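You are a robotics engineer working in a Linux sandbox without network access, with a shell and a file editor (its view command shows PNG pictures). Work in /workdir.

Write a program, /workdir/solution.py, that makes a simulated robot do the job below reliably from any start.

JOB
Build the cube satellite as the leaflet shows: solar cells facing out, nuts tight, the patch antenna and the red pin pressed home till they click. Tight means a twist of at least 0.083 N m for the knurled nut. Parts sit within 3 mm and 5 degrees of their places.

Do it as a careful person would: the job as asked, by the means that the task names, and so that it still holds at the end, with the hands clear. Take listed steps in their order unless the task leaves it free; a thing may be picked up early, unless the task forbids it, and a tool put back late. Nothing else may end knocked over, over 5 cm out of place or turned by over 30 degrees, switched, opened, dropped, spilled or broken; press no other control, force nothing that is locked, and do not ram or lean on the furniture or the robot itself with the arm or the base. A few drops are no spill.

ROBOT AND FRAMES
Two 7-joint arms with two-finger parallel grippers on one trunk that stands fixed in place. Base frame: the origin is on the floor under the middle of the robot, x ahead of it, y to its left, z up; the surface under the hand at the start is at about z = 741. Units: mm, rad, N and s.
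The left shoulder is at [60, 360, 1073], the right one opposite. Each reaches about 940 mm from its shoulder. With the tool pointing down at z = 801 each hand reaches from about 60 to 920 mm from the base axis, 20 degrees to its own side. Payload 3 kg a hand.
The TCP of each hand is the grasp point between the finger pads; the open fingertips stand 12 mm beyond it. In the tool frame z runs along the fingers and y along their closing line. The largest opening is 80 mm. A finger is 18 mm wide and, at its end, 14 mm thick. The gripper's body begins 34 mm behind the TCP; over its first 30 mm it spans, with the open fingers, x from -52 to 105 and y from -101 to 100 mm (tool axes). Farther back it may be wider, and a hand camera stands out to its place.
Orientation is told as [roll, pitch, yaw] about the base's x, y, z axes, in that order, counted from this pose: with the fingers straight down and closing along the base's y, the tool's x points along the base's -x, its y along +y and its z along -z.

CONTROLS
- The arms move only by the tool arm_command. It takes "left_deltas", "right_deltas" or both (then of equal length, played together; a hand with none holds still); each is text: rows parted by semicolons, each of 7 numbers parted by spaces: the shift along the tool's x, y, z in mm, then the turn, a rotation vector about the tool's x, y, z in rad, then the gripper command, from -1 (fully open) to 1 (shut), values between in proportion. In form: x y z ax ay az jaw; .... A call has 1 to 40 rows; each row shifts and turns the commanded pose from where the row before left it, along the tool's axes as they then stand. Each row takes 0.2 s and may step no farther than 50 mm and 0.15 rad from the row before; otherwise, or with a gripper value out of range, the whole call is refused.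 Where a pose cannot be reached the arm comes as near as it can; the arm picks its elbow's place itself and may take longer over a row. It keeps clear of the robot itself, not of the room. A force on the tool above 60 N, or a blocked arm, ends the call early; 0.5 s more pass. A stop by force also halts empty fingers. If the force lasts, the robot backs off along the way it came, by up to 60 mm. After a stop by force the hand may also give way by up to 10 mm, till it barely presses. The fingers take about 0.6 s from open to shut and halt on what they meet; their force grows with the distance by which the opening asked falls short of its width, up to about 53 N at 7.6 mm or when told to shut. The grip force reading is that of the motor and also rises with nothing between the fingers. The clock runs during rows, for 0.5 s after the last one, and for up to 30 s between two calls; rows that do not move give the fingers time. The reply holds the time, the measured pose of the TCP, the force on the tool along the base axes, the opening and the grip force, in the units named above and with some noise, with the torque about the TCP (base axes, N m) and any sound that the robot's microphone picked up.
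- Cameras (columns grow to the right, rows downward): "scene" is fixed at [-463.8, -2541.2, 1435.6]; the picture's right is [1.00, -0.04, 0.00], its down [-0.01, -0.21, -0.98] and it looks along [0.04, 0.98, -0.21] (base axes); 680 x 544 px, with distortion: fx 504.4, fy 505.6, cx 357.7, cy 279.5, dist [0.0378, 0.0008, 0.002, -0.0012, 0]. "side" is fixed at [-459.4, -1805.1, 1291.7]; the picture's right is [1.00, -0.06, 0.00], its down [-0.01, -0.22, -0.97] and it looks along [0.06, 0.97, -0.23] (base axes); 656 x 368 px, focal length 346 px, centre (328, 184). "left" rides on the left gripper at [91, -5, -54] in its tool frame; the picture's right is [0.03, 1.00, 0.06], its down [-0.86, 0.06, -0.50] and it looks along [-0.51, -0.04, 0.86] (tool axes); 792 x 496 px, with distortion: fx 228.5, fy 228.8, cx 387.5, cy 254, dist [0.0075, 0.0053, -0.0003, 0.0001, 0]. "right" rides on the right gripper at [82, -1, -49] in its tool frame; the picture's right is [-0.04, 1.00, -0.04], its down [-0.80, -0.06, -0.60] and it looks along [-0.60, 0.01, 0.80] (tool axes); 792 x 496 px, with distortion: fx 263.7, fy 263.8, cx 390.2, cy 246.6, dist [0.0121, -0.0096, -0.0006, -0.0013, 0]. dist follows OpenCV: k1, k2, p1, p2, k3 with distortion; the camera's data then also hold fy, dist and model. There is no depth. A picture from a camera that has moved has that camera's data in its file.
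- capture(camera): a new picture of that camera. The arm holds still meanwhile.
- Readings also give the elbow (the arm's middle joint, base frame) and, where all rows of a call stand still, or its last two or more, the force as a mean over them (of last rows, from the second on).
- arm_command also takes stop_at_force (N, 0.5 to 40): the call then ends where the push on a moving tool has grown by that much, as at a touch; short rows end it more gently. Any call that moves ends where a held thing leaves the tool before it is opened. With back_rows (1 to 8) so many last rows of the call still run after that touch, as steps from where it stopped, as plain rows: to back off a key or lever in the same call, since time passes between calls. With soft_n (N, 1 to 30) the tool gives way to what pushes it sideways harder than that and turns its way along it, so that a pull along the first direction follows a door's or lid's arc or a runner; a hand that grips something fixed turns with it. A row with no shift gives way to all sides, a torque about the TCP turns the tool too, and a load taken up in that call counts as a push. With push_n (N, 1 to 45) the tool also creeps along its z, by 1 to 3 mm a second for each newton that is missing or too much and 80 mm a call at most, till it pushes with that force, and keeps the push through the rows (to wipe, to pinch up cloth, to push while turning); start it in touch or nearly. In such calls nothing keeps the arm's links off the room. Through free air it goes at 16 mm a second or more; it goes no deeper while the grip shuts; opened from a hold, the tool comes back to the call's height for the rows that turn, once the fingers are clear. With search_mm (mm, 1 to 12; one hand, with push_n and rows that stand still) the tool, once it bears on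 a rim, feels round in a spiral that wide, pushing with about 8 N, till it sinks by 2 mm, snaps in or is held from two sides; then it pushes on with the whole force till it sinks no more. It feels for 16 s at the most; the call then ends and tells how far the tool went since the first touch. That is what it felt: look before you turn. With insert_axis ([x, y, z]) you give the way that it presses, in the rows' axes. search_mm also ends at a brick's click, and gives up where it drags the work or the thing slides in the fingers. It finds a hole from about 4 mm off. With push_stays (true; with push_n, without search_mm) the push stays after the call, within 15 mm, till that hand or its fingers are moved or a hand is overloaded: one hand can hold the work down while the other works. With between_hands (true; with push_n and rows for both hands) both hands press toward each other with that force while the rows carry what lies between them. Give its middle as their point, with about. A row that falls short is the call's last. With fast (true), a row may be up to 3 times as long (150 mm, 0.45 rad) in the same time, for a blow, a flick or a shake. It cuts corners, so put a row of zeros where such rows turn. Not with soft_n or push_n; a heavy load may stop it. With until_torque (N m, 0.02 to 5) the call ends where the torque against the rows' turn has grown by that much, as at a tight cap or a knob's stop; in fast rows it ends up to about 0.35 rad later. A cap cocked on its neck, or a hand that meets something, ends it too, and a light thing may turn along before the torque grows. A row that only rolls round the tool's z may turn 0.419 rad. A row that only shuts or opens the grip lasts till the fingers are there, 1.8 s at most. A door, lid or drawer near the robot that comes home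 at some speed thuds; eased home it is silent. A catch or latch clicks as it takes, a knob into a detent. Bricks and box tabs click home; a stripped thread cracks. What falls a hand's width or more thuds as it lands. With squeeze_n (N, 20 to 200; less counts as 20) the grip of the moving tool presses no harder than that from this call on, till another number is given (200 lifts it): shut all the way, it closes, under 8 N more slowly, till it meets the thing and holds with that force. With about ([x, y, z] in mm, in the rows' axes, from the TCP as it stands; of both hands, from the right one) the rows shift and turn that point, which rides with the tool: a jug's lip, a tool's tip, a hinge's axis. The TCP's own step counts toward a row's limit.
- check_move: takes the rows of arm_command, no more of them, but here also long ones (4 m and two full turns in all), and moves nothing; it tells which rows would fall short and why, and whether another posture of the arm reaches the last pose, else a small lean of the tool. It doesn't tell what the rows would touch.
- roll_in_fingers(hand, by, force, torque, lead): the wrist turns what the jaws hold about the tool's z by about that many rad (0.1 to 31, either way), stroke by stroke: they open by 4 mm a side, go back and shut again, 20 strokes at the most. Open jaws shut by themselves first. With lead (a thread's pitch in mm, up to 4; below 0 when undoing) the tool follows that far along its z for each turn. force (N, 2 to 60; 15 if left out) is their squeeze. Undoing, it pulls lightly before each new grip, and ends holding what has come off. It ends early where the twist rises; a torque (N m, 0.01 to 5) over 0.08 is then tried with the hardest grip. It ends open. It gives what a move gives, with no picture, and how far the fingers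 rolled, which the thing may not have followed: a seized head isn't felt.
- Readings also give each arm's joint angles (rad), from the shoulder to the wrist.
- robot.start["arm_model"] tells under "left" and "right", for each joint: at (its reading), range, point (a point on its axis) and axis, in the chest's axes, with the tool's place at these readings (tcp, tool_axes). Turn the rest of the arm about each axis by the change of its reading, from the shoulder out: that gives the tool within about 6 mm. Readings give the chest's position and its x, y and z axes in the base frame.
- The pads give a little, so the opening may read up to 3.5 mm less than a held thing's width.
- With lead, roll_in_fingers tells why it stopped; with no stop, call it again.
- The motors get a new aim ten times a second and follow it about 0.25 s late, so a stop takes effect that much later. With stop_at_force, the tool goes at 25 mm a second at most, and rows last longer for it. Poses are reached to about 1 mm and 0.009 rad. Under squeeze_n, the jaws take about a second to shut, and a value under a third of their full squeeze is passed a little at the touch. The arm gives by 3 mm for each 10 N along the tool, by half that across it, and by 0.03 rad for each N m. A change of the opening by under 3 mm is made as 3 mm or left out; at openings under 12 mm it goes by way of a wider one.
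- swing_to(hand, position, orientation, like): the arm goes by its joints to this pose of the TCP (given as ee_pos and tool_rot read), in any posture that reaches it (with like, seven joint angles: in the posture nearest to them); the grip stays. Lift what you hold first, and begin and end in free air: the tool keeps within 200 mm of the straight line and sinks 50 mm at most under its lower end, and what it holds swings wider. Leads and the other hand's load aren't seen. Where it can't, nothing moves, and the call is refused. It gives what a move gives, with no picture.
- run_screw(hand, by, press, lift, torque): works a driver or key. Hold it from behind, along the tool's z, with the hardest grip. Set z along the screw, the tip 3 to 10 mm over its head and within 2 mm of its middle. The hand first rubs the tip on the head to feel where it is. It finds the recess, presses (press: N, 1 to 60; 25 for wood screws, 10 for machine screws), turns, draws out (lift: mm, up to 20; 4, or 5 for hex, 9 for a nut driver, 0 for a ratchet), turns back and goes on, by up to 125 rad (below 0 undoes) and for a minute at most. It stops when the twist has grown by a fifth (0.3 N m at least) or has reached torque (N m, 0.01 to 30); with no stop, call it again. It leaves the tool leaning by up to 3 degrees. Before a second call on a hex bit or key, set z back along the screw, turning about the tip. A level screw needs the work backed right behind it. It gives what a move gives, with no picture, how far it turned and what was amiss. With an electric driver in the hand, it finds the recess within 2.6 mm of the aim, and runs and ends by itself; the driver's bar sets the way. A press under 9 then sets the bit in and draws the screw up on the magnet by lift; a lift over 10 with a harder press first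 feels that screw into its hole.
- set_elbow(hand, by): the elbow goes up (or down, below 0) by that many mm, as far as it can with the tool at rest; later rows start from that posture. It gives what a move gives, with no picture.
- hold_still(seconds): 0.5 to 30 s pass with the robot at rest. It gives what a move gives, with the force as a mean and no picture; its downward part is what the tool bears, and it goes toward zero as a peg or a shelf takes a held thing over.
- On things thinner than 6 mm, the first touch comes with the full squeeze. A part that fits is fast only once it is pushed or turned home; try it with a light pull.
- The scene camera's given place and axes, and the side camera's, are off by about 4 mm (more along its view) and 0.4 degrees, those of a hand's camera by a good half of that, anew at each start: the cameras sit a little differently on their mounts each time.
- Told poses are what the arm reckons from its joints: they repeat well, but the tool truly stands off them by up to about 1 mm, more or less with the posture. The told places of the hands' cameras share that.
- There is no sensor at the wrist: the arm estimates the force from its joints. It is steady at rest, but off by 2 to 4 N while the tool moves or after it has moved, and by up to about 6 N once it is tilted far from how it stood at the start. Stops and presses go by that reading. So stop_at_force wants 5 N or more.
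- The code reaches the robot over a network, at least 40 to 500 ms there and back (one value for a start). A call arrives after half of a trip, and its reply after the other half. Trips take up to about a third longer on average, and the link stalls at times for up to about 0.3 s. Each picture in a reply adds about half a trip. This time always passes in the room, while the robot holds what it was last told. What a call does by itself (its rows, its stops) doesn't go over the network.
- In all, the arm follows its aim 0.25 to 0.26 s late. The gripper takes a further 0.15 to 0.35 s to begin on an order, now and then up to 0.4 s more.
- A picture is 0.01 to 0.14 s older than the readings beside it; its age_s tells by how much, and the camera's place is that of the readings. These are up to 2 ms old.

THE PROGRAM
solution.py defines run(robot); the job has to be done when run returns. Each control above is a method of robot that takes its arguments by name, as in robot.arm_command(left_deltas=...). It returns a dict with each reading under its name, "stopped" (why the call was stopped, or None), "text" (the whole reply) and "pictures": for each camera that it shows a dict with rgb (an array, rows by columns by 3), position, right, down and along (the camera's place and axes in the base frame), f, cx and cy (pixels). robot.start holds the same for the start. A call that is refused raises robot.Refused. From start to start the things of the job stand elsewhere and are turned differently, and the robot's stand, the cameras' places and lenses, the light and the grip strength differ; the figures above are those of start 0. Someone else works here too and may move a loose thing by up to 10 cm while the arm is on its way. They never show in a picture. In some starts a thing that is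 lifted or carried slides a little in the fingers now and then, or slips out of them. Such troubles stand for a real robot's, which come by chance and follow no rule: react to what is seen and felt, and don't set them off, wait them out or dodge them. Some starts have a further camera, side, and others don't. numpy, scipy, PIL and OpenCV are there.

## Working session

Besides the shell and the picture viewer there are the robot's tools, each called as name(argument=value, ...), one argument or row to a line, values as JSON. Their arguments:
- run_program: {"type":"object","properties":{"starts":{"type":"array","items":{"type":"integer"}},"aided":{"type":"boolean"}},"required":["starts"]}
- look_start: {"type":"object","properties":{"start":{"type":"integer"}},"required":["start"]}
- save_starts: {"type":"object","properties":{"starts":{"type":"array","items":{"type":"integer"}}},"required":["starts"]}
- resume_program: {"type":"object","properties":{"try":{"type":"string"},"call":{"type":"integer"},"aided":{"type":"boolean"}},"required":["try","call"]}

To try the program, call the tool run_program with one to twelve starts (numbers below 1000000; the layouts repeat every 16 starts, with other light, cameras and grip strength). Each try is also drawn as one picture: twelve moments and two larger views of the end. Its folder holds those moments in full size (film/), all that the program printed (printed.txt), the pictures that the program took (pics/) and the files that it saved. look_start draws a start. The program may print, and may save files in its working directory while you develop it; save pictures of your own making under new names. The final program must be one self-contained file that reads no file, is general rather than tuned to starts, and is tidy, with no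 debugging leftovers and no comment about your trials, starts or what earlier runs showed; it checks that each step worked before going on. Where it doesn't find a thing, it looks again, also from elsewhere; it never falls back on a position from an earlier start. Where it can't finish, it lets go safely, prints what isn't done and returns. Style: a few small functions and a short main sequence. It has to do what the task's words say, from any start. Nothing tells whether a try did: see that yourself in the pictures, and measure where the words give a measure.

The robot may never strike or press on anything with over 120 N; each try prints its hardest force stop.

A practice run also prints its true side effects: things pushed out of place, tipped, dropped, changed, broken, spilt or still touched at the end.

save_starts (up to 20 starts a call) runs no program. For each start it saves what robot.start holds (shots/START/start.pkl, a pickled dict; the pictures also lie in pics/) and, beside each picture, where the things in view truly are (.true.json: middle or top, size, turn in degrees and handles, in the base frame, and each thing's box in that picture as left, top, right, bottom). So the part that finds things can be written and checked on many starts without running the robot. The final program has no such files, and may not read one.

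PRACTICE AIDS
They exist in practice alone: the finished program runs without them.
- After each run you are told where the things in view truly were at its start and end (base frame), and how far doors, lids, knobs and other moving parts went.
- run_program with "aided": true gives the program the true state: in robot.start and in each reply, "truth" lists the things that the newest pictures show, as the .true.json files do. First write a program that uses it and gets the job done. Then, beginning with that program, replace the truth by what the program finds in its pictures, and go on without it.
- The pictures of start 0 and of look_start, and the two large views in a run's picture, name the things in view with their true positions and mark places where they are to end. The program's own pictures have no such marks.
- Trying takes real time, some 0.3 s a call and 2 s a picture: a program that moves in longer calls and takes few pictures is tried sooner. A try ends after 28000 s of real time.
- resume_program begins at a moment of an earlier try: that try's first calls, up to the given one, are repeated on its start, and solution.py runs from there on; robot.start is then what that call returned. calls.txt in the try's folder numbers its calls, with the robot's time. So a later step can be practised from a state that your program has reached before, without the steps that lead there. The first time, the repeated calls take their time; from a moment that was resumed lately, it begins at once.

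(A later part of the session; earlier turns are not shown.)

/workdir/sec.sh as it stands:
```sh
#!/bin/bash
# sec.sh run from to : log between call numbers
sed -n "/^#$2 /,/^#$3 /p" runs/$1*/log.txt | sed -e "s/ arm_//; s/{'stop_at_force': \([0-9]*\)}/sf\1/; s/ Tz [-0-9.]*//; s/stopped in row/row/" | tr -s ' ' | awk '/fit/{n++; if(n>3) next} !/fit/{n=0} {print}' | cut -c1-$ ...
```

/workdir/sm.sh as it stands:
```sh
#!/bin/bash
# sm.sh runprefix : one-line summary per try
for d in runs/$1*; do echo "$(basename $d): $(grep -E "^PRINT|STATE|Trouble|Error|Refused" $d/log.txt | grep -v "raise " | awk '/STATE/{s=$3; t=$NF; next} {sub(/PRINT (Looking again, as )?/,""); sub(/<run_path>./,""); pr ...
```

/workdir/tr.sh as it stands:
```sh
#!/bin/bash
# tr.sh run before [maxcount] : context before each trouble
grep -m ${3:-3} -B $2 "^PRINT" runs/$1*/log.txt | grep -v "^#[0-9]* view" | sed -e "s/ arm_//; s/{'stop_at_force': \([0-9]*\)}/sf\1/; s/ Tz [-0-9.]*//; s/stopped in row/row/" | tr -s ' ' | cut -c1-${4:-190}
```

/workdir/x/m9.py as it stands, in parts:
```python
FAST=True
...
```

run_program(
  starts=[37,38,39,40,41,42,43,44,45,46,47,48],
  aided=true,
)

```text
start 37: the program ran to its end; ended at 309 s after 89 calls; force stops 0; side effects: none; picture: runs/029_start37/film.png
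truly, at the start (base frame, mm): satellite frame middle [705.0, 78.0, 812.0], turned -111.0 degrees; battery board middle [791.0, 274.0, 768.0], turned 91.0 degrees; spacer bar middle [780.0, -252.0, 767.0], turned 78.0 degrees; spacer bar middle [790.0, -285.0, 767.0], turned 88.0 degrees; computer board middle [646.0, 391.0, 768.0], turned -179.0 degrees; spacer bar middle [785.0, -324.0, 767.0], turned 73.0 degrees; spacer bar middle [800.0, -367.0, 767.0], turned 101.0 degrees; radio board middle [659.0, 270.0, 762.0], turned -27.0 degrees; antenna deck middle [771.0, 393.0, 778.0], turned 66.0 degrees; solar panel middle [761.0, -71.0, 801.0], turned -93.0 degrees; solar panel middle [795.0, -73.0, 801.0], turned -93.0 degrees; solar panel middle [829.0, -75.0, 801.0], turned -93.0 degrees; solar panel middle [863.0, -77.0, 801.0], turned -93.0 degrees; knurled nut middle [718.0, -216.0, 762.0], turned 132.0 degrees; knurled nut middle [700.0, -260.0, 762.0], turned 116.0 degrees; knurled nut middle [707.0, -307.0, 762.0], turned 43.0 degrees
truly, at the end (base frame, mm): satellite frame middle [680.0, 682.0, 813.0], turned -112.0 degrees; battery board middle [791.0, 274.0, 768.0], turned 91.0 degrees; spacer bar middle [780.0, -252.0, 767.0], turned 78.0 degrees; spacer bar middle [790.0, -285.0, 767.0], turned 88.0 degrees; computer board middle [646.0, 391.0, 768.0], turned -179.0 degrees; spacer bar middle [785.0, -324.0, 767.0], turned 73.0 degrees; spacer bar middle [800.0, -367.0, 767.0], turned 101.0 degrees; radio board middle [659.0, 270.0, 762.0], turned -27.0 degrees; antenna deck middle [771.0, 393.0, 778.0], turned 66.0 degrees; solar panel middle [763.0, -47.0, 801.0], turned -165.0 degrees; solar panel middle [772.0, -80.0, 801.0], turned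 -165.0 degrees; solar panel middle [781.0, -113.0, 801.0], turned -165.0 degrees; solar panel middle [791.0, -146.0, 801.0], turned -165.0 degrees; knurled nut middle [718.0, -216.0, 762.0], turned 132.0 degrees; knurled nut middle [700.0, -260.0, 762.0], turned 116.0 degrees; knurled nut middle [707.0, -307.0, 762.0], turned 43.0 degrees
~~~~~~^^^^^^^^^^^^^^^^^^
  File "solution.py", line 1259, in follow
    raise Trouble(f"the {thing.kind.name} is not where it was expected")
<run_path>.Trouble: the frame is not where it was expected

start 38: the program ran to its end; ended at 1067 s after 458 calls; force stops 0; side effects: none; picture: runs/029_start38/film.png
truly, at the start (base frame, mm): satellite frame middle [688.0, 39.0, 809.0], turned -88.0 degrees; battery board middle [886.0, 323.0, 767.0], turned -74.0 degrees; spacer bar middle [830.0, -350.0, 767.0], turned 102.0 degrees; spacer bar middle [809.0, -387.0, 767.0], turned 66.0 degrees; computer board middle [889.0, 186.0, 767.0], turned -55.0 degrees; spacer bar middle [782.0, -433.0, 767.0], turned -88.0 degrees; spacer bar middle [805.0, -471.0, 767.0], turned -55.0 degrees; radio board middle [747.0, 202.0, 761.0], turned -33.0 degrees; antenna deck middle [764.0, 367.0, 776.0], turned -2.0 degrees; solar panel middle [715.0, -170.0, 798.0], turned -94.0 degrees; solar panel middle [747.0, -172.0, 798.0], turned -94.0 degrees; solar panel middle [780.0, -174.0, 798.0], turned -94.0 degrees; solar panel middle [812.0, -177.0, 798.0], turned -94.0 degrees; knurled nut middle [762.0, -332.0, 762.0], turned -23.0 degrees; knurled nut middle [750.0, -363.0, 762.0], turned 69.0 degrees; knurled nut middle [737.0, -391.0, 762.0], turned 107.0 degrees
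truly, at the end (base frame, mm): satellite frame middle [678.0, 20.0, 809.0], turned -104.0 degrees; battery board middle [679.0, 20.0, 784.0], turned -104.0 degrees; spacer bar middle [675.0, -11.0, 812.0], turned -104.0 degrees; spacer bar middle [675.0, -11.0, 785.0], turned -104.0 degrees; computer board middle [679.0, 20.0, 811.0], turned -103.0 degrees; spacer bar middle [685.0, 50.0, 785.0], turned 77.0 degrees; spacer bar middle [685.0, 49.0, 812.0], turned 76.0 degrees; radio board middle [679.0, 20.0, 833.0], turned -104.0 degrees; antenna deck middle [679.0, 21.0, 850.0], turned -103.0 degrees; solar panel middle [636.0, 31.0, 809.0], turned -103.0 degrees; solar panel middle [669.0, -22.0, 809.0], turned -14.0 degrees; solar panel middle [689.0, 62.0, 809.0], turned 166.0 degrees; solar panel middle [727.0, 7.0, 800.0], turned 76.0 degrees; knurled nut middle [648.0, -4.0, 867.0], turned -138.0 degrees; knurled nut middle [659.0, 56.0, 867.0], turned 26.0 degrees; knurled nut middle [702.0, -17.0, 867.0], turned 18.0 degrees
done

start 39: the program ran to its end; ended at 1173 s after 452 calls; force stops 0; side effects: cube pin is still touched; picture: runs/029_start39/film.png
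truly, at the start (base frame, mm): satellite frame middle [631.0, -86.0, 799.0], turned 95.0 degrees; battery board middle [661.0, 322.0, 756.0], turned -1.0 degrees; spacer bar middle [771.0, -315.0, 756.0], turned -109.0 degrees; spacer bar middle [741.0, -334.0, 756.0], turned 54.0 degrees; computer board middle [814.0, 192.0, 756.0], turned 31.0 degrees; spacer bar middle [749.0, -373.0, 756.0], turned 87.0 degrees; spacer bar middle [733.0, -421.0, 756.0], turned 50.0 degrees; radio board middle [684.0, 163.0, 750.0], turned -176.0 degrees; antenna deck middle [790.0, 309.0, 765.0], turned 59.0 degrees; solar panel middle [815.0, -55.0, 787.0], turned -108.0 degrees; solar panel middle [847.0, -65.0, 787.0], turned -108.0 degrees; solar panel middle [878.0, -75.0, 787.0], turned -108.0 degrees; solar panel middle [910.0, -85.0, 787.0], turned -108.0 degrees; knurled nut middle [695.0, -298.0, 751.0], turned -40.0 degrees; knurled nut middle [669.0, -309.0, 751.0], turned -7.0 degrees; knurled nut middle [689.0, -364.0, 751.0], turned 106.0 degrees
truly, at the end (base frame, mm): satellite frame middle [647.0, -39.0, 799.0], turned 78.0 degrees; battery board middle [647.0, -39.0, 773.0], turned 78.0 degrees; spacer bar middle [649.0, -8.0, 802.0], turned -102.0 degrees; spacer bar middle [649.0, -7.0, 774.0], turned 78.0 degrees; computer board middle [647.0, -39.0, 801.0], turned 78.0 degrees; spacer bar middle [640.0, -69.0, 802.0], turned 78.0 degrees; spacer bar middle [641.0, -69.0, 774.0], turned 78.0 degrees; radio board middle [646.0, -39.0, 823.0], turned 78.0 degrees; antenna deck middle [647.0, -39.0, 841.0], turned 78.0 degrees; solar panel middle [691.0, -47.0, 799.0], turned 78.0 degrees; solar panel middle [656.0, 5.0, 799.0], turned 168.0 degrees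; solar panel middle [603.0, -30.0, 799.0], turned -102.0 degrees; solar panel middle [638.0, -82.0, 799.0], turned -12.0 degrees; knurled nut middle [677.0, -13.0, 858.0], turned 40.0 degrees; knurled nut middle [613.0, -63.0, 858.0], turned 71.0 degrees; knurled nut middle [668.0, -75.0, 858.0], turned -175.0 degrees
^^^^^^^^^^^^^^^^^^^^^^^^
  File "solution.py", line 1259, in follow
    raise Trouble(f"the {thing.kind.name} is not where it was expected")
<run_path>.Trouble: the frame is not where it was expected

start 40: the program ran to its end; ended at 1121 s after 436 calls; force stops 0; side effects: none; picture: runs/029_start40/film.png
truly, at the start (base frame, mm): satellite frame middle [786.0, 24.0, 803.0], turned 88.0 degrees; battery board middle [777.0, 229.0, 758.0], turned 73.0 degrees; spacer bar middle [801.0, -257.0, 757.0], turned -72.0 degrees; spacer bar middle [798.0, -313.0, 757.0], turned 105.0 degrees; computer board middle [663.0, 411.0, 758.0], turned 68.0 degrees; spacer bar middle [765.0, -348.0, 757.0], turned 90.0 degrees; spacer bar middle [795.0, -393.0, 757.0], turned 80.0 degrees; radio board middle [627.0, 267.0, 751.0], turned 145.0 degrees; antenna deck middle [806.0, 380.0, 768.0], turned -101.0 degrees; solar panel middle [803.0, -131.0, 791.0], turned -69.0 degrees; solar panel middle [836.0, -119.0, 791.0], turned -69.0 degrees; solar panel middle [868.0, -107.0, 791.0], turned -69.0 degrees; solar panel middle [900.0, -94.0, 791.0], turned -69.0 degrees; knurled nut middle [730.0, -256.0, 752.0], turned 71.0 degrees; knurled nut middle [734.0, -292.0, 752.0], turned 123.0 degrees; knurled nut middle [707.0, -333.0, 752.0], turned -35.0 degrees
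truly, at the end (base frame, mm): satellite frame middle [616.0, 71.0, 803.0], turned 89.0 degrees; battery board middle [617.0, 71.0, 776.0], turned 89.0 degrees; spacer bar middle [613.0, 104.0, 807.0], turned -91.0 degrees; spacer bar middle [613.0, 103.0, 777.0], turned 89.0 degrees; computer board middle [617.0, 71.0, 806.0], turned 89.0 degrees; spacer bar middle [616.0, 38.0, 807.0], turned 90.0 degrees; spacer bar middle [616.0, 38.0, 777.0], turned 90.0 degrees; radio board middle [617.0, 71.0, 829.0], turned 89.0 degrees; antenna deck middle [616.0, 71.0, 847.0], turned 89.0 degrees; solar panel middle [663.0, 70.0, 803.0], turned 89.0 degrees; solar panel middle [617.0, 117.0, 803.0], turned 179.0 degrees; solar panel middle [570.0, 72.0, 803.0], turned -91.0 degrees; solar panel middle [616.0, 24.0, 803.0], turned -1.0 degrees; knurled nut middle [643.0, 103.0, 865.0], turned 160.0 degrees; knurled nut middle [646.0, 38.0, 865.0], turned -147.0 degrees; knurled nut middle [583.0, 104.0, 865.0], turned 54.0 degrees
done

start 41: the program ran to its end; ended at 929 s after 384 calls; force stops 0; side effects: cube pin is still touched; picture: runs/029_start41/film.png
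truly, at the start (base frame, mm): satellite frame middle [668.0, -30.0, 799.0], turned -138.0 degrees; battery board middle [821.0, 232.0, 754.0], turned 103.0 degrees; spacer bar middle [851.0, -318.0, 753.0], turned 110.0 degrees; spacer bar middle [865.0, -360.0, 753.0], turned 91.0 degrees; computer board middle [688.0, 375.0, 754.0], turned -58.0 degrees; spacer bar middle [830.0, -399.0, 753.0], turned 89.0 degrees; spacer bar middle [822.0, -445.0, 753.0], turned 123.0 degrees; radio board middle [692.0, 229.0, 747.0], turned -86.0 degrees; antenna deck middle [846.0, 389.0, 764.0], turned -55.0 degrees; solar panel middle [804.0, -186.0, 787.0], turned -98.0 degrees; solar panel middle [839.0, -191.0, 787.0], turned -98.0 degrees; solar panel middle [873.0, -196.0, 787.0], turned -98.0 degrees; solar panel middle [907.0, -200.0, 787.0], turned -98.0 degrees; knurled nut middle [796.0, -293.0, 748.0], turned -28.0 degrees; knurled nut middle [767.0, -350.0, 748.0], turned 14.0 degrees; knurled nut middle [774.0, -399.0, 748.0], turned -45.0 degrees
truly, at the end (base frame, mm): satellite frame middle [627.0, -59.0, 799.0], turned 177.0 degrees; battery board middle [628.0, -60.0, 772.0], turned 177.0 degrees; spacer bar middle [660.0, -61.0, 803.0], turned 177.0 degrees; spacer bar middle [595.0, -62.0, 803.0], turned 177.0 degrees; computer board middle [628.0, -59.0, 801.0], turned 177.0 degrees; spacer bar middle [595.0, -62.0, 773.0], turned 177.0 degrees; spacer bar middle [660.0, -61.0, 773.0], turned 177.0 degrees; radio board middle [627.0, -60.0, 824.0], turned 177.0 degrees; antenna deck middle [628.0, -60.0, 843.0], turned 177.0 degrees; solar panel middle [630.0, -13.0, 799.0], turned 177.0 degrees; solar panel middle [581.0, -57.0, 799.0], turned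 -93.0 degrees; solar panel middle [625.0, -106.0, 799.0], turned -3.0 degrees; solar panel middle [674.0, -62.0, 799.0], turned 87.0 degrees; knurled nut middle [596.0, -32.0, 861.0], turned 148.0 degrees; knurled nut middle [593.0, -91.0, 861.0], turned -109.0 degrees; knurled nut middle [661.0, -31.0, 861.0], turned 132.0 degrees
 in travel
    arm.settle(goal)
    ~~~~~~~~~~^^^^^^
  File "solution.py", line 622, in settle
    raise Trouble("the arm did not get to its goal")
<run_path>.Trouble: the arm did not get to its goal

start 42: the program ran to its end; ended at 336 s after 148 calls; force stops 0; side effects: cube bar1 is still touched; picture: runs/029_start42/film.png
truly, at the start (base frame, mm): satellite frame middle [717.0, 72.0, 796.0], turned -101.0 degrees; battery board middle [780.0, 251.0, 751.0], turned -86.0 degrees; spacer bar middle [857.0, -320.0, 751.0], turned -123.0 degrees; spacer bar middle [834.0, -350.0, 751.0], turned -122.0 degrees; computer board middle [692.0, 400.0, 751.0], turned 179.0 degrees; spacer bar middle [811.0, -393.0, 751.0], turned -126.0 degrees; spacer bar middle [772.0, -408.0, 751.0], turned 59.0 degrees; radio board middle [643.0, 295.0, 745.0], turned -98.0 degrees; antenna deck middle [829.0, 391.0, 761.0], turned 132.0 degrees; solar panel middle [723.0, -111.0, 784.0], turned -92.0 degrees; solar panel middle [757.0, -112.0, 784.0], turned -92.0 degrees; solar panel middle [792.0, -113.0, 784.0], turned -92.0 degrees; solar panel middle [827.0, -114.0, 784.0], turned -92.0 degrees; knurled nut middle [777.0, -273.0, 745.0], turned 1.0 degrees; knurled nut middle [766.0, -300.0, 745.0], turned -43.0 degrees; knurled nut middle [740.0, -325.0, 745.0], turned -89.0 degrees
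truly, at the end (base frame, mm): satellite frame middle [659.0, 50.0, 796.0], turned -85.0 degrees; battery board middle [659.0, 50.0, 769.0], turned -85.0 degrees; spacer bar middle [857.0, -320.0, 751.0], turned -123.0 degrees; spacer bar middle [693.0, -7.0, 942.0], turned 119.0 degrees; computer board middle [659.0, 49.0, 799.0], turned -85.0 degrees; spacer bar middle [666.0, 17.0, 770.0], turned 95.0 degrees; spacer bar middle [657.0, 82.0, 770.0], turned -85.0 degrees; radio board middle [643.0, 295.0, 745.0], turned -98.0 degrees; antenna deck middle [829.0, 391.0, 761.0], turned 132.0 degrees; solar panel middle [698.0, -118.0, 784.0], turned -90.0 degrees; solar panel middle [733.0, -118.0, 784.0], turned -90.0 degrees; solar panel middle [768.0, -118.0, 784.0], turned -90.0 degrees; solar panel middle [803.0, -118.0, 784.0], turned -90.0 degrees; knurled nut middle [777.0, -273.0, 745.0], turned 1.0 degrees; knurled nut middle [766.0, -300.0, 745.0], turned -43.0 degrees; knurled nut middle [740.0, -325.0, 745.0], turned -89.0 degrees
 in travel
    arm.settle(goal)
    ~~~~~~~~~~^^^^^^
  File "solution.py", line 622, in settle
    raise Trouble("the arm did not get to its goal")
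<run_path>.Trouble: the arm did not get to its goal

start 43: the program ran to its end; ended at 793 s after 340 calls; force stops 0; side effects: none; picture: runs/029_start43/film.png
truly, at the start (base frame, mm): satellite frame middle [695.0, 53.0, 813.0], turned -28.0 degrees; battery board middle [675.0, 418.0, 768.0], turned 26.0 degrees; spacer bar middle [828.0, -247.0, 767.0], turned 86.0 degrees; spacer bar middle [860.0, -290.0, 767.0], turned -98.0 degrees; computer board middle [823.0, 264.0, 768.0], turned 37.0 degrees; spacer bar middle [851.0, -328.0, 767.0], turned -89.0 degrees; spacer bar middle [868.0, -370.0, 767.0], turned -113.0 degrees; radio board middle [686.0, 281.0, 761.0], turned -168.0 degrees; antenna deck middle [840.0, 411.0, 778.0], turned -49.0 degrees; solar panel middle [713.0, -125.0, 801.0], turned -88.0 degrees; solar panel middle [748.0, -124.0, 801.0], turned -88.0 degrees; solar panel middle [783.0, -123.0, 801.0], turned -88.0 degrees; solar panel middle [818.0, -121.0, 801.0], turned -88.0 degrees; knurled nut middle [766.0, -266.0, 761.0], turned -64.0 degrees; knurled nut middle [783.0, -302.0, 761.0], turned 151.0 degrees; knurled nut middle [775.0, -340.0, 761.0], turned -162.0 degrees
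truly, at the end (base frame, mm): satellite frame middle [671.0, 40.0, 813.0], turned 3.0 degrees; battery board middle [671.0, 39.0, 786.0], turned 3.0 degrees; spacer bar middle [638.0, 38.0, 787.0], turned 3.0 degrees; spacer bar middle [638.0, 39.0, 817.0], turned 2.0 degrees; computer board middle [671.0, 39.0, 816.0], turned 3.0 degrees; spacer bar middle [703.0, 45.0, 787.0], turned 3.0 degrees; spacer bar middle [704.0, 45.0, 817.0], turned 3.0 degrees; radio board middle [671.0, 39.0, 839.0], turned 3.0 degrees; antenna deck middle [671.0, 39.0, 857.0], turned 3.0 degrees; solar panel middle [674.0, -7.0, 813.0], turned 3.0 degrees; solar panel middle [669.0, 87.0, 813.0], turned -177.0 degrees; solar panel middle [624.0, 38.0, 813.0], turned -87.0 degrees; solar panel middle [718.0, 42.0, 813.0], turned 93.0 degrees; knurled nut middle [702.0, 75.0, 876.0], turned 59.0 degrees; knurled nut middle [640.0, 8.0, 876.0], turned 153.0 degrees; knurled nut middle [690.0, -54.0, 757.0], turned -165.0 degrees
       ~~~~~~^^^^^^^^^^^^^^^^^^^^^^^^
  File "solution.py", line 1057, in regrip
    raise Trouble(f"there is no {step.kind.name} to be taken")
<run_path>.Trouble: there is no knurled nut to be taken

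start 44: the program ran to its end; ended at 926 s after 394 calls; force stops 1, the hardest at 60 N; side effects: none; picture: runs/029_start44/film.png
truly, at the start (base frame, mm): satellite frame middle [700.0, 77.0, 800.0], turned 110.0 degrees; battery board middle [750.0, 293.0, 756.0], turned -90.0 degrees; spacer bar middle [813.0, -236.0, 755.0], turned 102.0 degrees; spacer bar middle [858.0, -269.0, 755.0], turned 82.0 degrees; computer board middle [626.0, 449.0, 756.0], turned -60.0 degrees; spacer bar middle [843.0, -319.0, 755.0], turned 126.0 degrees; spacer bar middle [869.0, -365.0, 755.0], turned 118.0 degrees; radio board middle [604.0, 320.0, 749.0], turned 113.0 degrees; antenna deck middle [757.0, 460.0, 765.0], turned 153.0 degrees; solar panel middle [763.0, -67.0, 788.0], turned -98.0 degrees; solar panel middle [797.0, -72.0, 788.0], turned -98.0 degrees; solar panel middle [833.0, -76.0, 788.0], turned -98.0 degrees; solar panel middle [866.0, -81.0, 788.0], turned -98.0 degrees; knurled nut middle [760.0, -252.0, 749.0], turned 16.0 degrees; knurled nut middle [796.0, -302.0, 749.0], turned 113.0 degrees; knurled nut middle [794.0, -331.0, 749.0], turned 59.0 degrees
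truly, at the end (base frame, mm): satellite frame middle [632.0, 101.0, 800.0], turned 92.0 degrees; battery board middle [632.0, 101.0, 773.0], turned 92.0 degrees; computer board middle [631.0, 101.0, 803.0], turned 92.0 degrees; radio board middle [631.0, 101.0, 826.0], turned 92.0 degrees; antenna deck middle [631.0, 101.0, 844.0], turned 92.0 degrees; solar panel middle [630.0, 148.0, 800.0], turned -178.0 degrees; solar panel middle [585.0, 100.0, 800.0], turned -88.0 degrees; solar panel middle [633.0, 54.0, 800.0], turned 2.0 degrees; solar panel middle [678.0, 103.0, 800.0], turned 92.0 degrees; knurled nut middle [603.0, 68.0, 863.0], turned 109.0 degrees; knurled nut middle [656.0, 135.0, 863.0], turned 145.0 degrees; knurled nut middle [597.0, 133.0, 863.0], turned 151.0 degrees; knurled nut middle [662.0, 70.0, 863.0], turned -157.0 degrees; patch antenna middle [737.0, -362.0, 747.0], turned 149.0 degrees; safety pin middle [671.0, 107.0, 872.0], turned -123.0 degrees; panel rack middle [792.0, -72.0, 749.0], turned -99.0 degrees
me[-3:],'frame'); keep(b,'step%d'%i)
    ~~~~~~~^^^^^^
  File "solution.py", line 1463, in mount
    raise Trouble(f"the {step.kind.name} did not click")
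<run_path>.Trouble: the red pin did not click

start 45: the program ran to its end; ended at 852 s after 381 calls; force stops 0; side effects: none; picture: runs/029_start45/film.png
truly, at the start (base frame, mm): satellite frame middle [630.0, -12.0, 794.0], turned -15.0 degrees; battery board middle [851.0, 212.0, 750.0], turned 99.0 degrees; spacer bar middle [789.0, -276.0, 749.0], turned 89.0 degrees; spacer bar middle [833.0, -306.0, 749.0], turned 101.0 degrees; computer board middle [708.0, 383.0, 750.0], turned -80.0 degrees; spacer bar middle [835.0, -357.0, 749.0], turned 118.0 degrees; spacer bar middle [834.0, -399.0, 749.0], turned -85.0 degrees; radio board middle [703.0, 221.0, 744.0], turned 138.0 degrees; antenna deck middle [857.0, 358.0, 760.0], turned 153.0 degrees; solar panel middle [798.0, -150.0, 783.0], turned -60.0 degrees; solar panel middle [828.0, -133.0, 783.0], turned -60.0 degrees; solar panel middle [857.0, -116.0, 783.0], turned -60.0 degrees; solar panel middle [886.0, -99.0, 783.0], turned -60.0 degrees; knurled nut middle [728.0, -277.0, 744.0], turned -3.0 degrees; knurled nut middle [727.0, -367.0, 744.0], turned -163.0 degrees; knurled nut middle [752.0, -407.0, 744.0], turned 170.0 degrees
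truly, at the end (base frame, mm): satellite frame middle [680.0, -12.0, 794.0], turned -43.0 degrees; battery board middle [680.0, -12.0, 768.0], turned -43.0 degrees; spacer bar middle [657.0, 10.0, 769.0], turned -43.0 degrees; spacer bar middle [657.0, 10.0, 798.0], turned 137.0 degrees; computer board middle [681.0, -12.0, 797.0], turned -43.0 degrees; spacer bar middle [707.0, -31.0, 798.0], turned 137.0 degrees; spacer bar middle [707.0, -31.0, 769.0], turned -43.0 degrees; radio board middle [680.0, -13.0, 820.0], turned -43.0 degrees; antenna deck middle [680.0, -12.0, 838.0], turned -44.0 degrees; solar panel middle [649.0, -46.0, 794.0], turned -43.0 degrees; solar panel middle [714.0, -43.0, 794.0], turned 47.0 degrees; solar panel middle [712.0, 21.0, 794.0], turned 137.0 degrees; solar panel middle [647.0, 19.0, 794.0], turned -133.0 degrees; knurled nut middle [726.0, -10.0, 856.0], turned -47.0 degrees; knurled nut middle [677.0, 31.0, 856.0], turned 154.0 degrees; knurled nut middle [637.0, -11.0, 856.0], turned 126.0 degrees
me[-3:],'frame'); keep(b,'step%d'%i)
    ~~~~~~~^^^^^^
  File "solution.py", line 1463, in mount
    raise Trouble(f"the {step.kind.name} did not click")
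<run_path>.Trouble: the red pin did not click

start 46: the program ran to its end; ended at 266 s after 83 calls; force stops 0; side effects: none; picture: runs/029_start46/film.png
truly, at the start (base frame, mm): satellite frame middle [885.0, -21.0, 809.0], turned 66.0 degrees; battery board middle [794.0, 177.0, 765.0], turned 82.0 degrees; spacer bar middle [779.0, -411.0, 764.0], turned 28.0 degrees; spacer bar middle [754.0, -445.0, 764.0], turned 39.0 degrees; computer board middle [667.0, 317.0, 765.0], turned -46.0 degrees; spacer bar middle [720.0, -462.0, 764.0], turned 15.0 degrees; spacer bar middle [680.0, -505.0, 764.0], turned 31.0 degrees; radio board middle [675.0, 188.0, 759.0], turned -54.0 degrees; antenna deck middle [812.0, 288.0, 775.0], turned -20.0 degrees; solar panel middle [773.0, -223.0, 797.0], turned -73.0 degrees; solar panel middle [806.0, -213.0, 797.0], turned -73.0 degrees; solar panel middle [838.0, -203.0, 797.0], turned -73.0 degrees; solar panel middle [870.0, -193.0, 797.0], turned -73.0 degrees; knurled nut middle [727.0, -387.0, 759.0], turned -116.0 degrees; knurled nut middle [703.0, -410.0, 759.0], turned -82.0 degrees; knurled nut middle [676.0, -404.0, 759.0], turned -70.0 degrees
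truly, at the end (base frame, mm): satellite frame middle [885.0, -21.0, 809.0], turned 66.0 degrees; battery board middle [794.0, 177.0, 765.0], turned 82.0 degrees; spacer bar middle [778.0, -411.0, 764.0], turned 29.0 degrees; spacer bar middle [754.0, -446.0, 764.0], turned 40.0 degrees; computer board middle [667.0, 317.0, 765.0], turned -46.0 degrees; spacer bar middle [720.0, -463.0, 764.0], turned 15.0 degrees; spacer bar middle [680.0, -506.0, 764.0], turned 32.0 degrees; radio board middle [675.0, 188.0, 759.0], turned -54.0 degrees; antenna deck middle [812.0, 288.0, 775.0], turned -20.0 degrees; solar panel middle [740.0, -231.0, 797.0], turned -63.0 degrees; solar panel middle [770.0, -216.0, 797.0], turned -63.0 degrees; solar panel middle [800.0, -200.0, 797.0], turned -63.0 degrees; solar panel middle [830.0, -185.0, 797.0], turned -63.0 degrees; knurled nut middle [725.0, -388.0, 759.0], turned -116.0 degrees; knurled nut middle [702.0, -412.0, 759.0], turned -81.0 degrees; knurled nut middle [675.0, -406.0, 759.0], turned -70.0 degrees
e "solution.py", line 1051, in carry_to
    raise Trouble(f"there is no way to bring the {thing.kind.name} to a better place")
<run_path>.Trouble: there is no way to bring the frame to a better place

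start 47: the program ran to its end; ended at 917 s after 378 calls; force stops 0; side effects: cube pin is still touched; picture: runs/029_start47/film.png
truly, at the start (base frame, mm): satellite frame middle [626.0, -137.0, 807.0], turned 1.0 degrees; battery board middle [845.0, -327.0, 763.0], turned 172.0 degrees; spacer bar middle [771.0, 307.0, 762.0], turned -80.0 degrees; spacer bar middle [821.0, 287.0, 762.0], turned 128.0 degrees; computer board middle [817.0, -501.0, 763.0], turned -97.0 degrees; spacer bar middle [854.0, 253.0, 762.0], turned 155.0 degrees; spacer bar middle [886.0, 213.0, 762.0], turned -5.0 degrees; radio board middle [708.0, -467.0, 757.0], turned -16.0 degrees; antenna deck middle [674.0, -326.0, 773.0], turned -41.0 degrees; solar panel middle [784.0, -123.0, 795.0], turned -97.0 degrees; solar panel middle [818.0, -127.0, 795.0], turned -97.0 degrees; solar panel middle [851.0, -131.0, 795.0], turned -97.0 degrees; solar panel middle [885.0, -135.0, 795.0], turned -97.0 degrees; knurled nut middle [727.0, 243.0, 757.0], turned -154.0 degrees; knurled nut middle [764.0, 208.0, 757.0], turned -17.0 degrees; knurled nut middle [786.0, 183.0, 757.0], turned 165.0 degrees
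truly, at the end (base frame, mm): satellite frame middle [672.0, 31.0, 807.0], turned 16.0 degrees; battery board middle [673.0, 30.0, 780.0], turned 16.0 degrees; spacer bar middle [641.0, 21.0, 782.0], turned -165.0 degrees; spacer bar middle [702.0, 43.0, 782.0], turned 15.0 degrees; computer board middle [672.0, 31.0, 810.0], turned 16.0 degrees; spacer bar middle [642.0, 22.0, 811.0], turned 16.0 degrees; antenna deck middle [672.0, 31.0, 850.0], turned 16.0 degrees; solar panel middle [685.0, -13.0, 807.0], turned 16.0 degrees; solar panel middle [660.0, 75.0, 807.0], turned -164.0 degrees; solar panel middle [628.0, 18.0, 807.0], turned -74.0 degrees; solar panel middle [717.0, 43.0, 807.0], turned 106.0 degrees; knurled nut middle [633.0, 50.0, 868.0], turned -138.0 degrees; knurled nut middle [694.0, 71.0, 868.0], turned -2.0 degrees; knurled nut middle [649.0, -6.0, 868.0], turned -179.0 degrees; knurled nut middle [710.0, 15.0, 868.0], turned -91.0 degrees; patch antenna middle [747.0, 155.0, 755.0], turned 158.0 degrees
^^^^^^^^^^^^^^^^^^^^^^^^
  File "solution.py", line 1259, in follow
    raise Trouble(f"the {thing.kind.name} is not where it was expected")
<run_path>.Trouble: the frame is not where it was expected

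start 48: the program ran to its end; ended at 575 s after 264 calls; force stops 0; side effects: none; picture: runs/029_start48/film.png
truly, at the start (base frame, mm): satellite frame middle [645.0, -115.0, 804.0], turned 92.0 degrees; battery board middle [829.0, 164.0, 759.0], turned -17.0 degrees; spacer bar middle [718.0, -255.0, 759.0], turned -68.0 degrees; spacer bar middle [726.0, -282.0, 759.0], turned -68.0 degrees; computer board middle [681.0, 295.0, 759.0], turned 168.0 degrees; spacer bar middle [732.0, -332.0, 759.0], turned 94.0 degrees; spacer bar middle [703.0, -382.0, 759.0], turned 117.0 degrees; radio board middle [675.0, 128.0, 753.0], turned 116.0 degrees; antenna deck middle [812.0, 284.0, 769.0], turned 80.0 degrees; solar panel middle [818.0, -104.0, 792.0], turned -99.0 degrees; solar panel middle [852.0, -110.0, 792.0], turned -99.0 degrees; solar panel middle [886.0, -115.0, 792.0], turned -99.0 degrees; solar panel middle [919.0, -121.0, 792.0], turned -99.0 degrees; knurled nut middle [654.0, -253.0, 754.0], turned -36.0 degrees; knurled nut middle [642.0, -310.0, 754.0], turned 131.0 degrees; knurled nut middle [663.0, -342.0, 754.0], turned -165.0 degrees
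truly, at the end (base frame, mm): satellite frame middle [623.0, -19.0, 804.0], turned 92.0 degrees; battery board middle [623.0, -19.0, 777.0], turned 92.0 degrees; computer board middle [623.0, -19.0, 806.0], turned 92.0 degrees; radio board middle [623.0, -19.0, 829.0], turned 92.0 degrees; antenna deck middle [842.0, 277.0, 769.0], turned 81.0 degrees; solar panel middle [621.0, 27.0, 804.0], turned -178.0 degrees; solar panel middle [577.0, -20.0, 804.0], turned -88.0 degrees; solar panel middle [624.0, -65.0, 804.0], turned 2.0 degrees; solar panel middle [813.0, -171.0, 792.0], turned -98.0 degrees; knurled nut middle [654.0, -253.0, 754.0], turned -36.0 degrees; knurled nut middle [642.0, -310.0, 754.0], turned 131.0 degrees; knurled nut middle [663.0, -342.0, 754.0], turned -165.0 degrees; knurled nut middle [665.0, -373.0, 754.0], turned -54.0 degrees; patch antenna middle [588.0, -305.0, 751.0], turned -39.0 degrees; safety pin middle [847.0, -279.0, 748.0], turned -32.0 degrees; panel rack middle [742.0, -161.0, 753.0], turned -98.0 degrees
 in travel
    arm.settle(goal)
    ~~~~~~~~~~^^^^^^
  File "solution.py", line 622, in settle
    raise Trouble("the arm did not get to its goal")
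<run_path>.Trouble: the arm did not get to its goal
```

```bash
cd /workdir; ./sm.sh 029
```

```text
029_start37: [survey] the frame is not where it was expected; [survey] the frame is not where it was expected; [survey] the frame is not where it was expected; [survey] Trouble: the frame is not where it was expected; real 213
029_start38: [survey] the frame is not where it was expected; [step9] the solar panel does not go in; [rack] a thing slipped from the fingers; [step17] done; real 1989
029_start39: [arranged] a thing slipped from the fingers; [step12] the arm did not get to its goal; [step15] a thing slipped from the fingers; [step15] the frame is not where it was expected; [step15] the frame is not where it was expected; [step15] Trouble: the frame is not where it was expected; real 1317
029_start40: [survey] the red pin is not in the fingers; [survey] the red pin is not where it was expected; [arranged] a thing slipped from the fingers; [step17] done; real 1763
029_start41: [step2] the computer board is not where it was expected; [step15] the red pin does not go in; [step15] Trouble: the arm did not get to its goal; real 1175
029_start42: [survey] the frame is not where it was expected; [step3] the arm did not get to its goal; [step3] Trouble: the arm did not get to its goal; real 959
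029_start43: [step13] a thing slipped from the fingers; [step14] there is no knurled nut to be taken; [step14] there is no knurled nut to be taken; [step14] the knurled nut is not where it was expected; [step14] Trouble: there is no knurled nut to be taken; real 933
029_start44: [survey] the spacer bar is not where it was expected; [step5] the radio board is not where it was expected; [step15] Trouble: the red pin did not click; real 1318
029_start45: [survey] the red pin is not where it was expected; [step15] Trouble: the red pin did not click; real 1091
029_start46: [survey] there is no way to bring the frame to a better place; [survey] there is no way to bring the frame to a better place; [survey] there is no way to bring the frame to a better place; [survey] Trouble: there is no way to bring the frame to a better place; real 164
029_start47: [step2] the computer board is not where it was expected; [step15] the frame is not where it was expected; [step15] the frame is not where it was expected; [step15] the frame is not where it was expected; [step15] Trouble: the frame is not where it was expected; real 1309
029_start48: [step9] the arm did not get to its goal; [step9] Trouble: the arm did not get to its goal; real 1218
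```

```bash
cd /workdir
./sec.sh 029_start37 32 64 170 | awk '!/ view /'; ./tr.sh 029_start38 14 1 150 | awk '/fit/{n++; if(n>3) next} {print}'; ./tr.sh 029_start42 18 1 150| awk '/fit/{n++; if(n>3) next} {print}'
```

```text
#32 l [681.9 86.2 915.7] F [-0.7 1.8 2.5] w 79.9 0.0 
 fit 4 follow frame [16] sup 0.83 at [704.98 77.45 750.23] -110.6 moved [-0.27 0.41 0.09] [-0. -0. 0.05]
 fit 5 follow frame [16] sup 0.83 at [704.98 77.45 750.23] -110.6 moved [-0.27 0.41 0.09] [-0. -0. 0.05]
#34 l [682.7 86.1 896.5] F [-1.5 2.6 0.6] w 76.9 0.0 
#35 l sf10 [682.9 86.1 871. ] F [-1.6 1. 1.5] w 76.9 0.2 
#36 l {'squeeze_n': 200} [683. 86.5 870.8] F [-1.3 2. 3.4] w 68.3 38.4 
#37 l [694.6 512.9 964.1] F [-2.7 -0.5 -8.8] w 68.3 37.8 
#38 l [698.5 677.5 963.2] F [-2.2 1.1 -8.9] w 68.3 37.6 
#39 l sf12 [699.4 677.6 896.6] F [-1.1 1.8 -8.3] w 68.3 38.3 row 3 (left hand): FORCE
#40 l [698.2 677.4 896.7] F [-0.7 1.2 1.1] w 76.2 0.0 
#41 l [698.2 677.6 946.5] F [-1.3 1.9 1.6] w 76.2 0.1 
#42 l [698.2 677.6 946.5] F [-1.3 1.9 1.4] w 79.9 0.1 
 fit 6 follow frame [17] sup 0.09 at [720.21 670.05 750.13] -110.7 moved [-0.12 0.18 -0. ] [-0. -0. -0.03]
 fit 7 follow frame [17] sup 0.14 at [721.74 665.3 750.14] -110.3 moved [3.79 3.29 0.01] [-0. 0. 0.41]
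 fit 8 follow frame [17] sup 0.18 at [698.35 682.4 750.12] -130.4 moved [ 4.7 -24.5 -0.01] [0. 0. 0.31]
PRINT Looking again, as the frame is not where it was expected
#44 l [704. 368.2 991.5] F [-1.7 1.5 0.3] w 79.9 0.1 
#46 l [ 697.5 86.2 1011.9] F [-2.6 1.6 2.3] w 79.9 0.0 
#48 l [ 420. 480.1 1079.9] F [-1.7 0.7 1.2] w 79.9 0.1 
#49 r [ 685.8 -328.9 989.6] F [-0.8 2. 0.9] w 79.9 0.1 
#51 r [ 680.4 -50.7 1011.2] F [-1.4 0.5 1.4] w 79.9 0.0 
#53 r [ 421.6 -481.6 1077.2] F [0. 1.8 0.6] w 79.9 0.0 
#54 l [718.3 -68.7 819.3] F [-1.3 2.6 2.3] w 46.9 0.0 
 fit 17 follow rack [22] sup 0.80 at [791.66 -73.04 750.23] -93.0 moved [-0.53 0.34 -0.12] [ 0. -0. 0.84]
 fit 18 follow rack [22] sup 0.79 at [791.67 -73.03 750.22] -93.0 moved [-0.54 0.35 -0.13] [ 0. -0. 0.85]
#56 l [718.6 -68.8 800.6] F [-0.2 1. 0.2] w 25.1 0.0 
#57 l sf10 [718.7 -68.5 775.9] F [-1.1 2.6 2.4] w 25.1 0.0 
#58 l {'squeeze_n': 200} [718.7 -68.4 776.1] F [-0.9 2.6 2.5] w 17.5 38.3 
#59 l [752.6 -6.8 775.6] F [-2.1 1. 3. ] w 17.5 38.1 
#60 l [752.5 -6.8 776.7] F [-1.7 1.9 1.4] w 25.4 0.2 
#61 l [752.5 -6.6 826.2] F [-1.6 1.5 2.6] w 25.4 0.1 
#62 l [752.5 -6.7 826.2] F [-1.6 1.4 2.6] w 79.9 0.1 
 fit 19 follow rack [23] sup 0.80 at [770.59 -77.51 749.97] -165.0 moved [-0.69 -0.33 -0.16] [ 0. -0. 0.82]
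 fit 20 follow rack [23] sup 0.80 at [770.59 -77.51 749.97] -165.0 moved [-0.69 -0.33 -0.16] [ 0. -0. 0.82]
#64 l [698. 678.1 915.3] F [-1.1 1.9 1.5] w 79.9 0.1 
#64 l [650.6 81.3 957.2] F [ 0.9 0. -0.9] w 72.9 0.1 
#65 l [650.7 81.3 957. ] F [ 0.8 0. -0.9] w 79.9 0.1 
 fit 14 follow frame [21] sup 0.06 at [680.08 10.3 750.06] -103.1 moved [-0.31 0.01 -0. ] [-0. -0. -0.27]
 fit 15 follow frame [21] sup 0.06 at [680.08 10.3 750.06] -103.1 moved [-0.31 0.01 -0. ] [-0. -0. -0.27]
 fit 16 follow frame [21] sup 0.12 at [657.12 2.05 750.04] -124.2 moved [ 19.08 -14.93 -0.03] [ 0. 0. -1.44]
PRINT Looking again, as the frame is not where it was expected
#47 l sf10 [694.4 76.4 854.6] F [0.6 0.2 0.7] w 80.0 0.3 
#48 l {'squeeze_n': 200} [694.3 76.7 854.5] F [2.5 0. 0.4] w 69.3 40.0 
#49 l [665. 68.2 897.1] F [1. 0.6 0.5] w 19.1 0.0 row 15 (left hand): the held thing left the tool; the commanded pose is now the measured one
#50 l [664.8 68.1 897. ] F [1.9 0.9 0.2] w 77.1 0.0 
#51 l [664.6 68.2 947.3] F [1.2 0.3 0.3] w 77.1 0.1 
#52 l [664.5 68.2 947.2] F [1.1 0.3 0.2] w 80.0 0.0 
 fit 10 follow frame [19] sup 0.10 at [649.79 60.02 732.19] -86.0 moved [-0.03 -0.21 -0. ] [ 0. -0. -0.03]
 fit 11 follow frame [19] sup 0.16 at [657.38 59.5 732.22] -86.4 moved [1.02 7.33 0.03] [-0. 0. -0.41]
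 fit 12 follow frame [19] sup 0.19 at [666.58 69.71 732.2 ] -104.3 moved [-13.9 13.27 0.01] [-0. -0. 1.67]
PRINT Looking again, as the frame is not where it was expected
```

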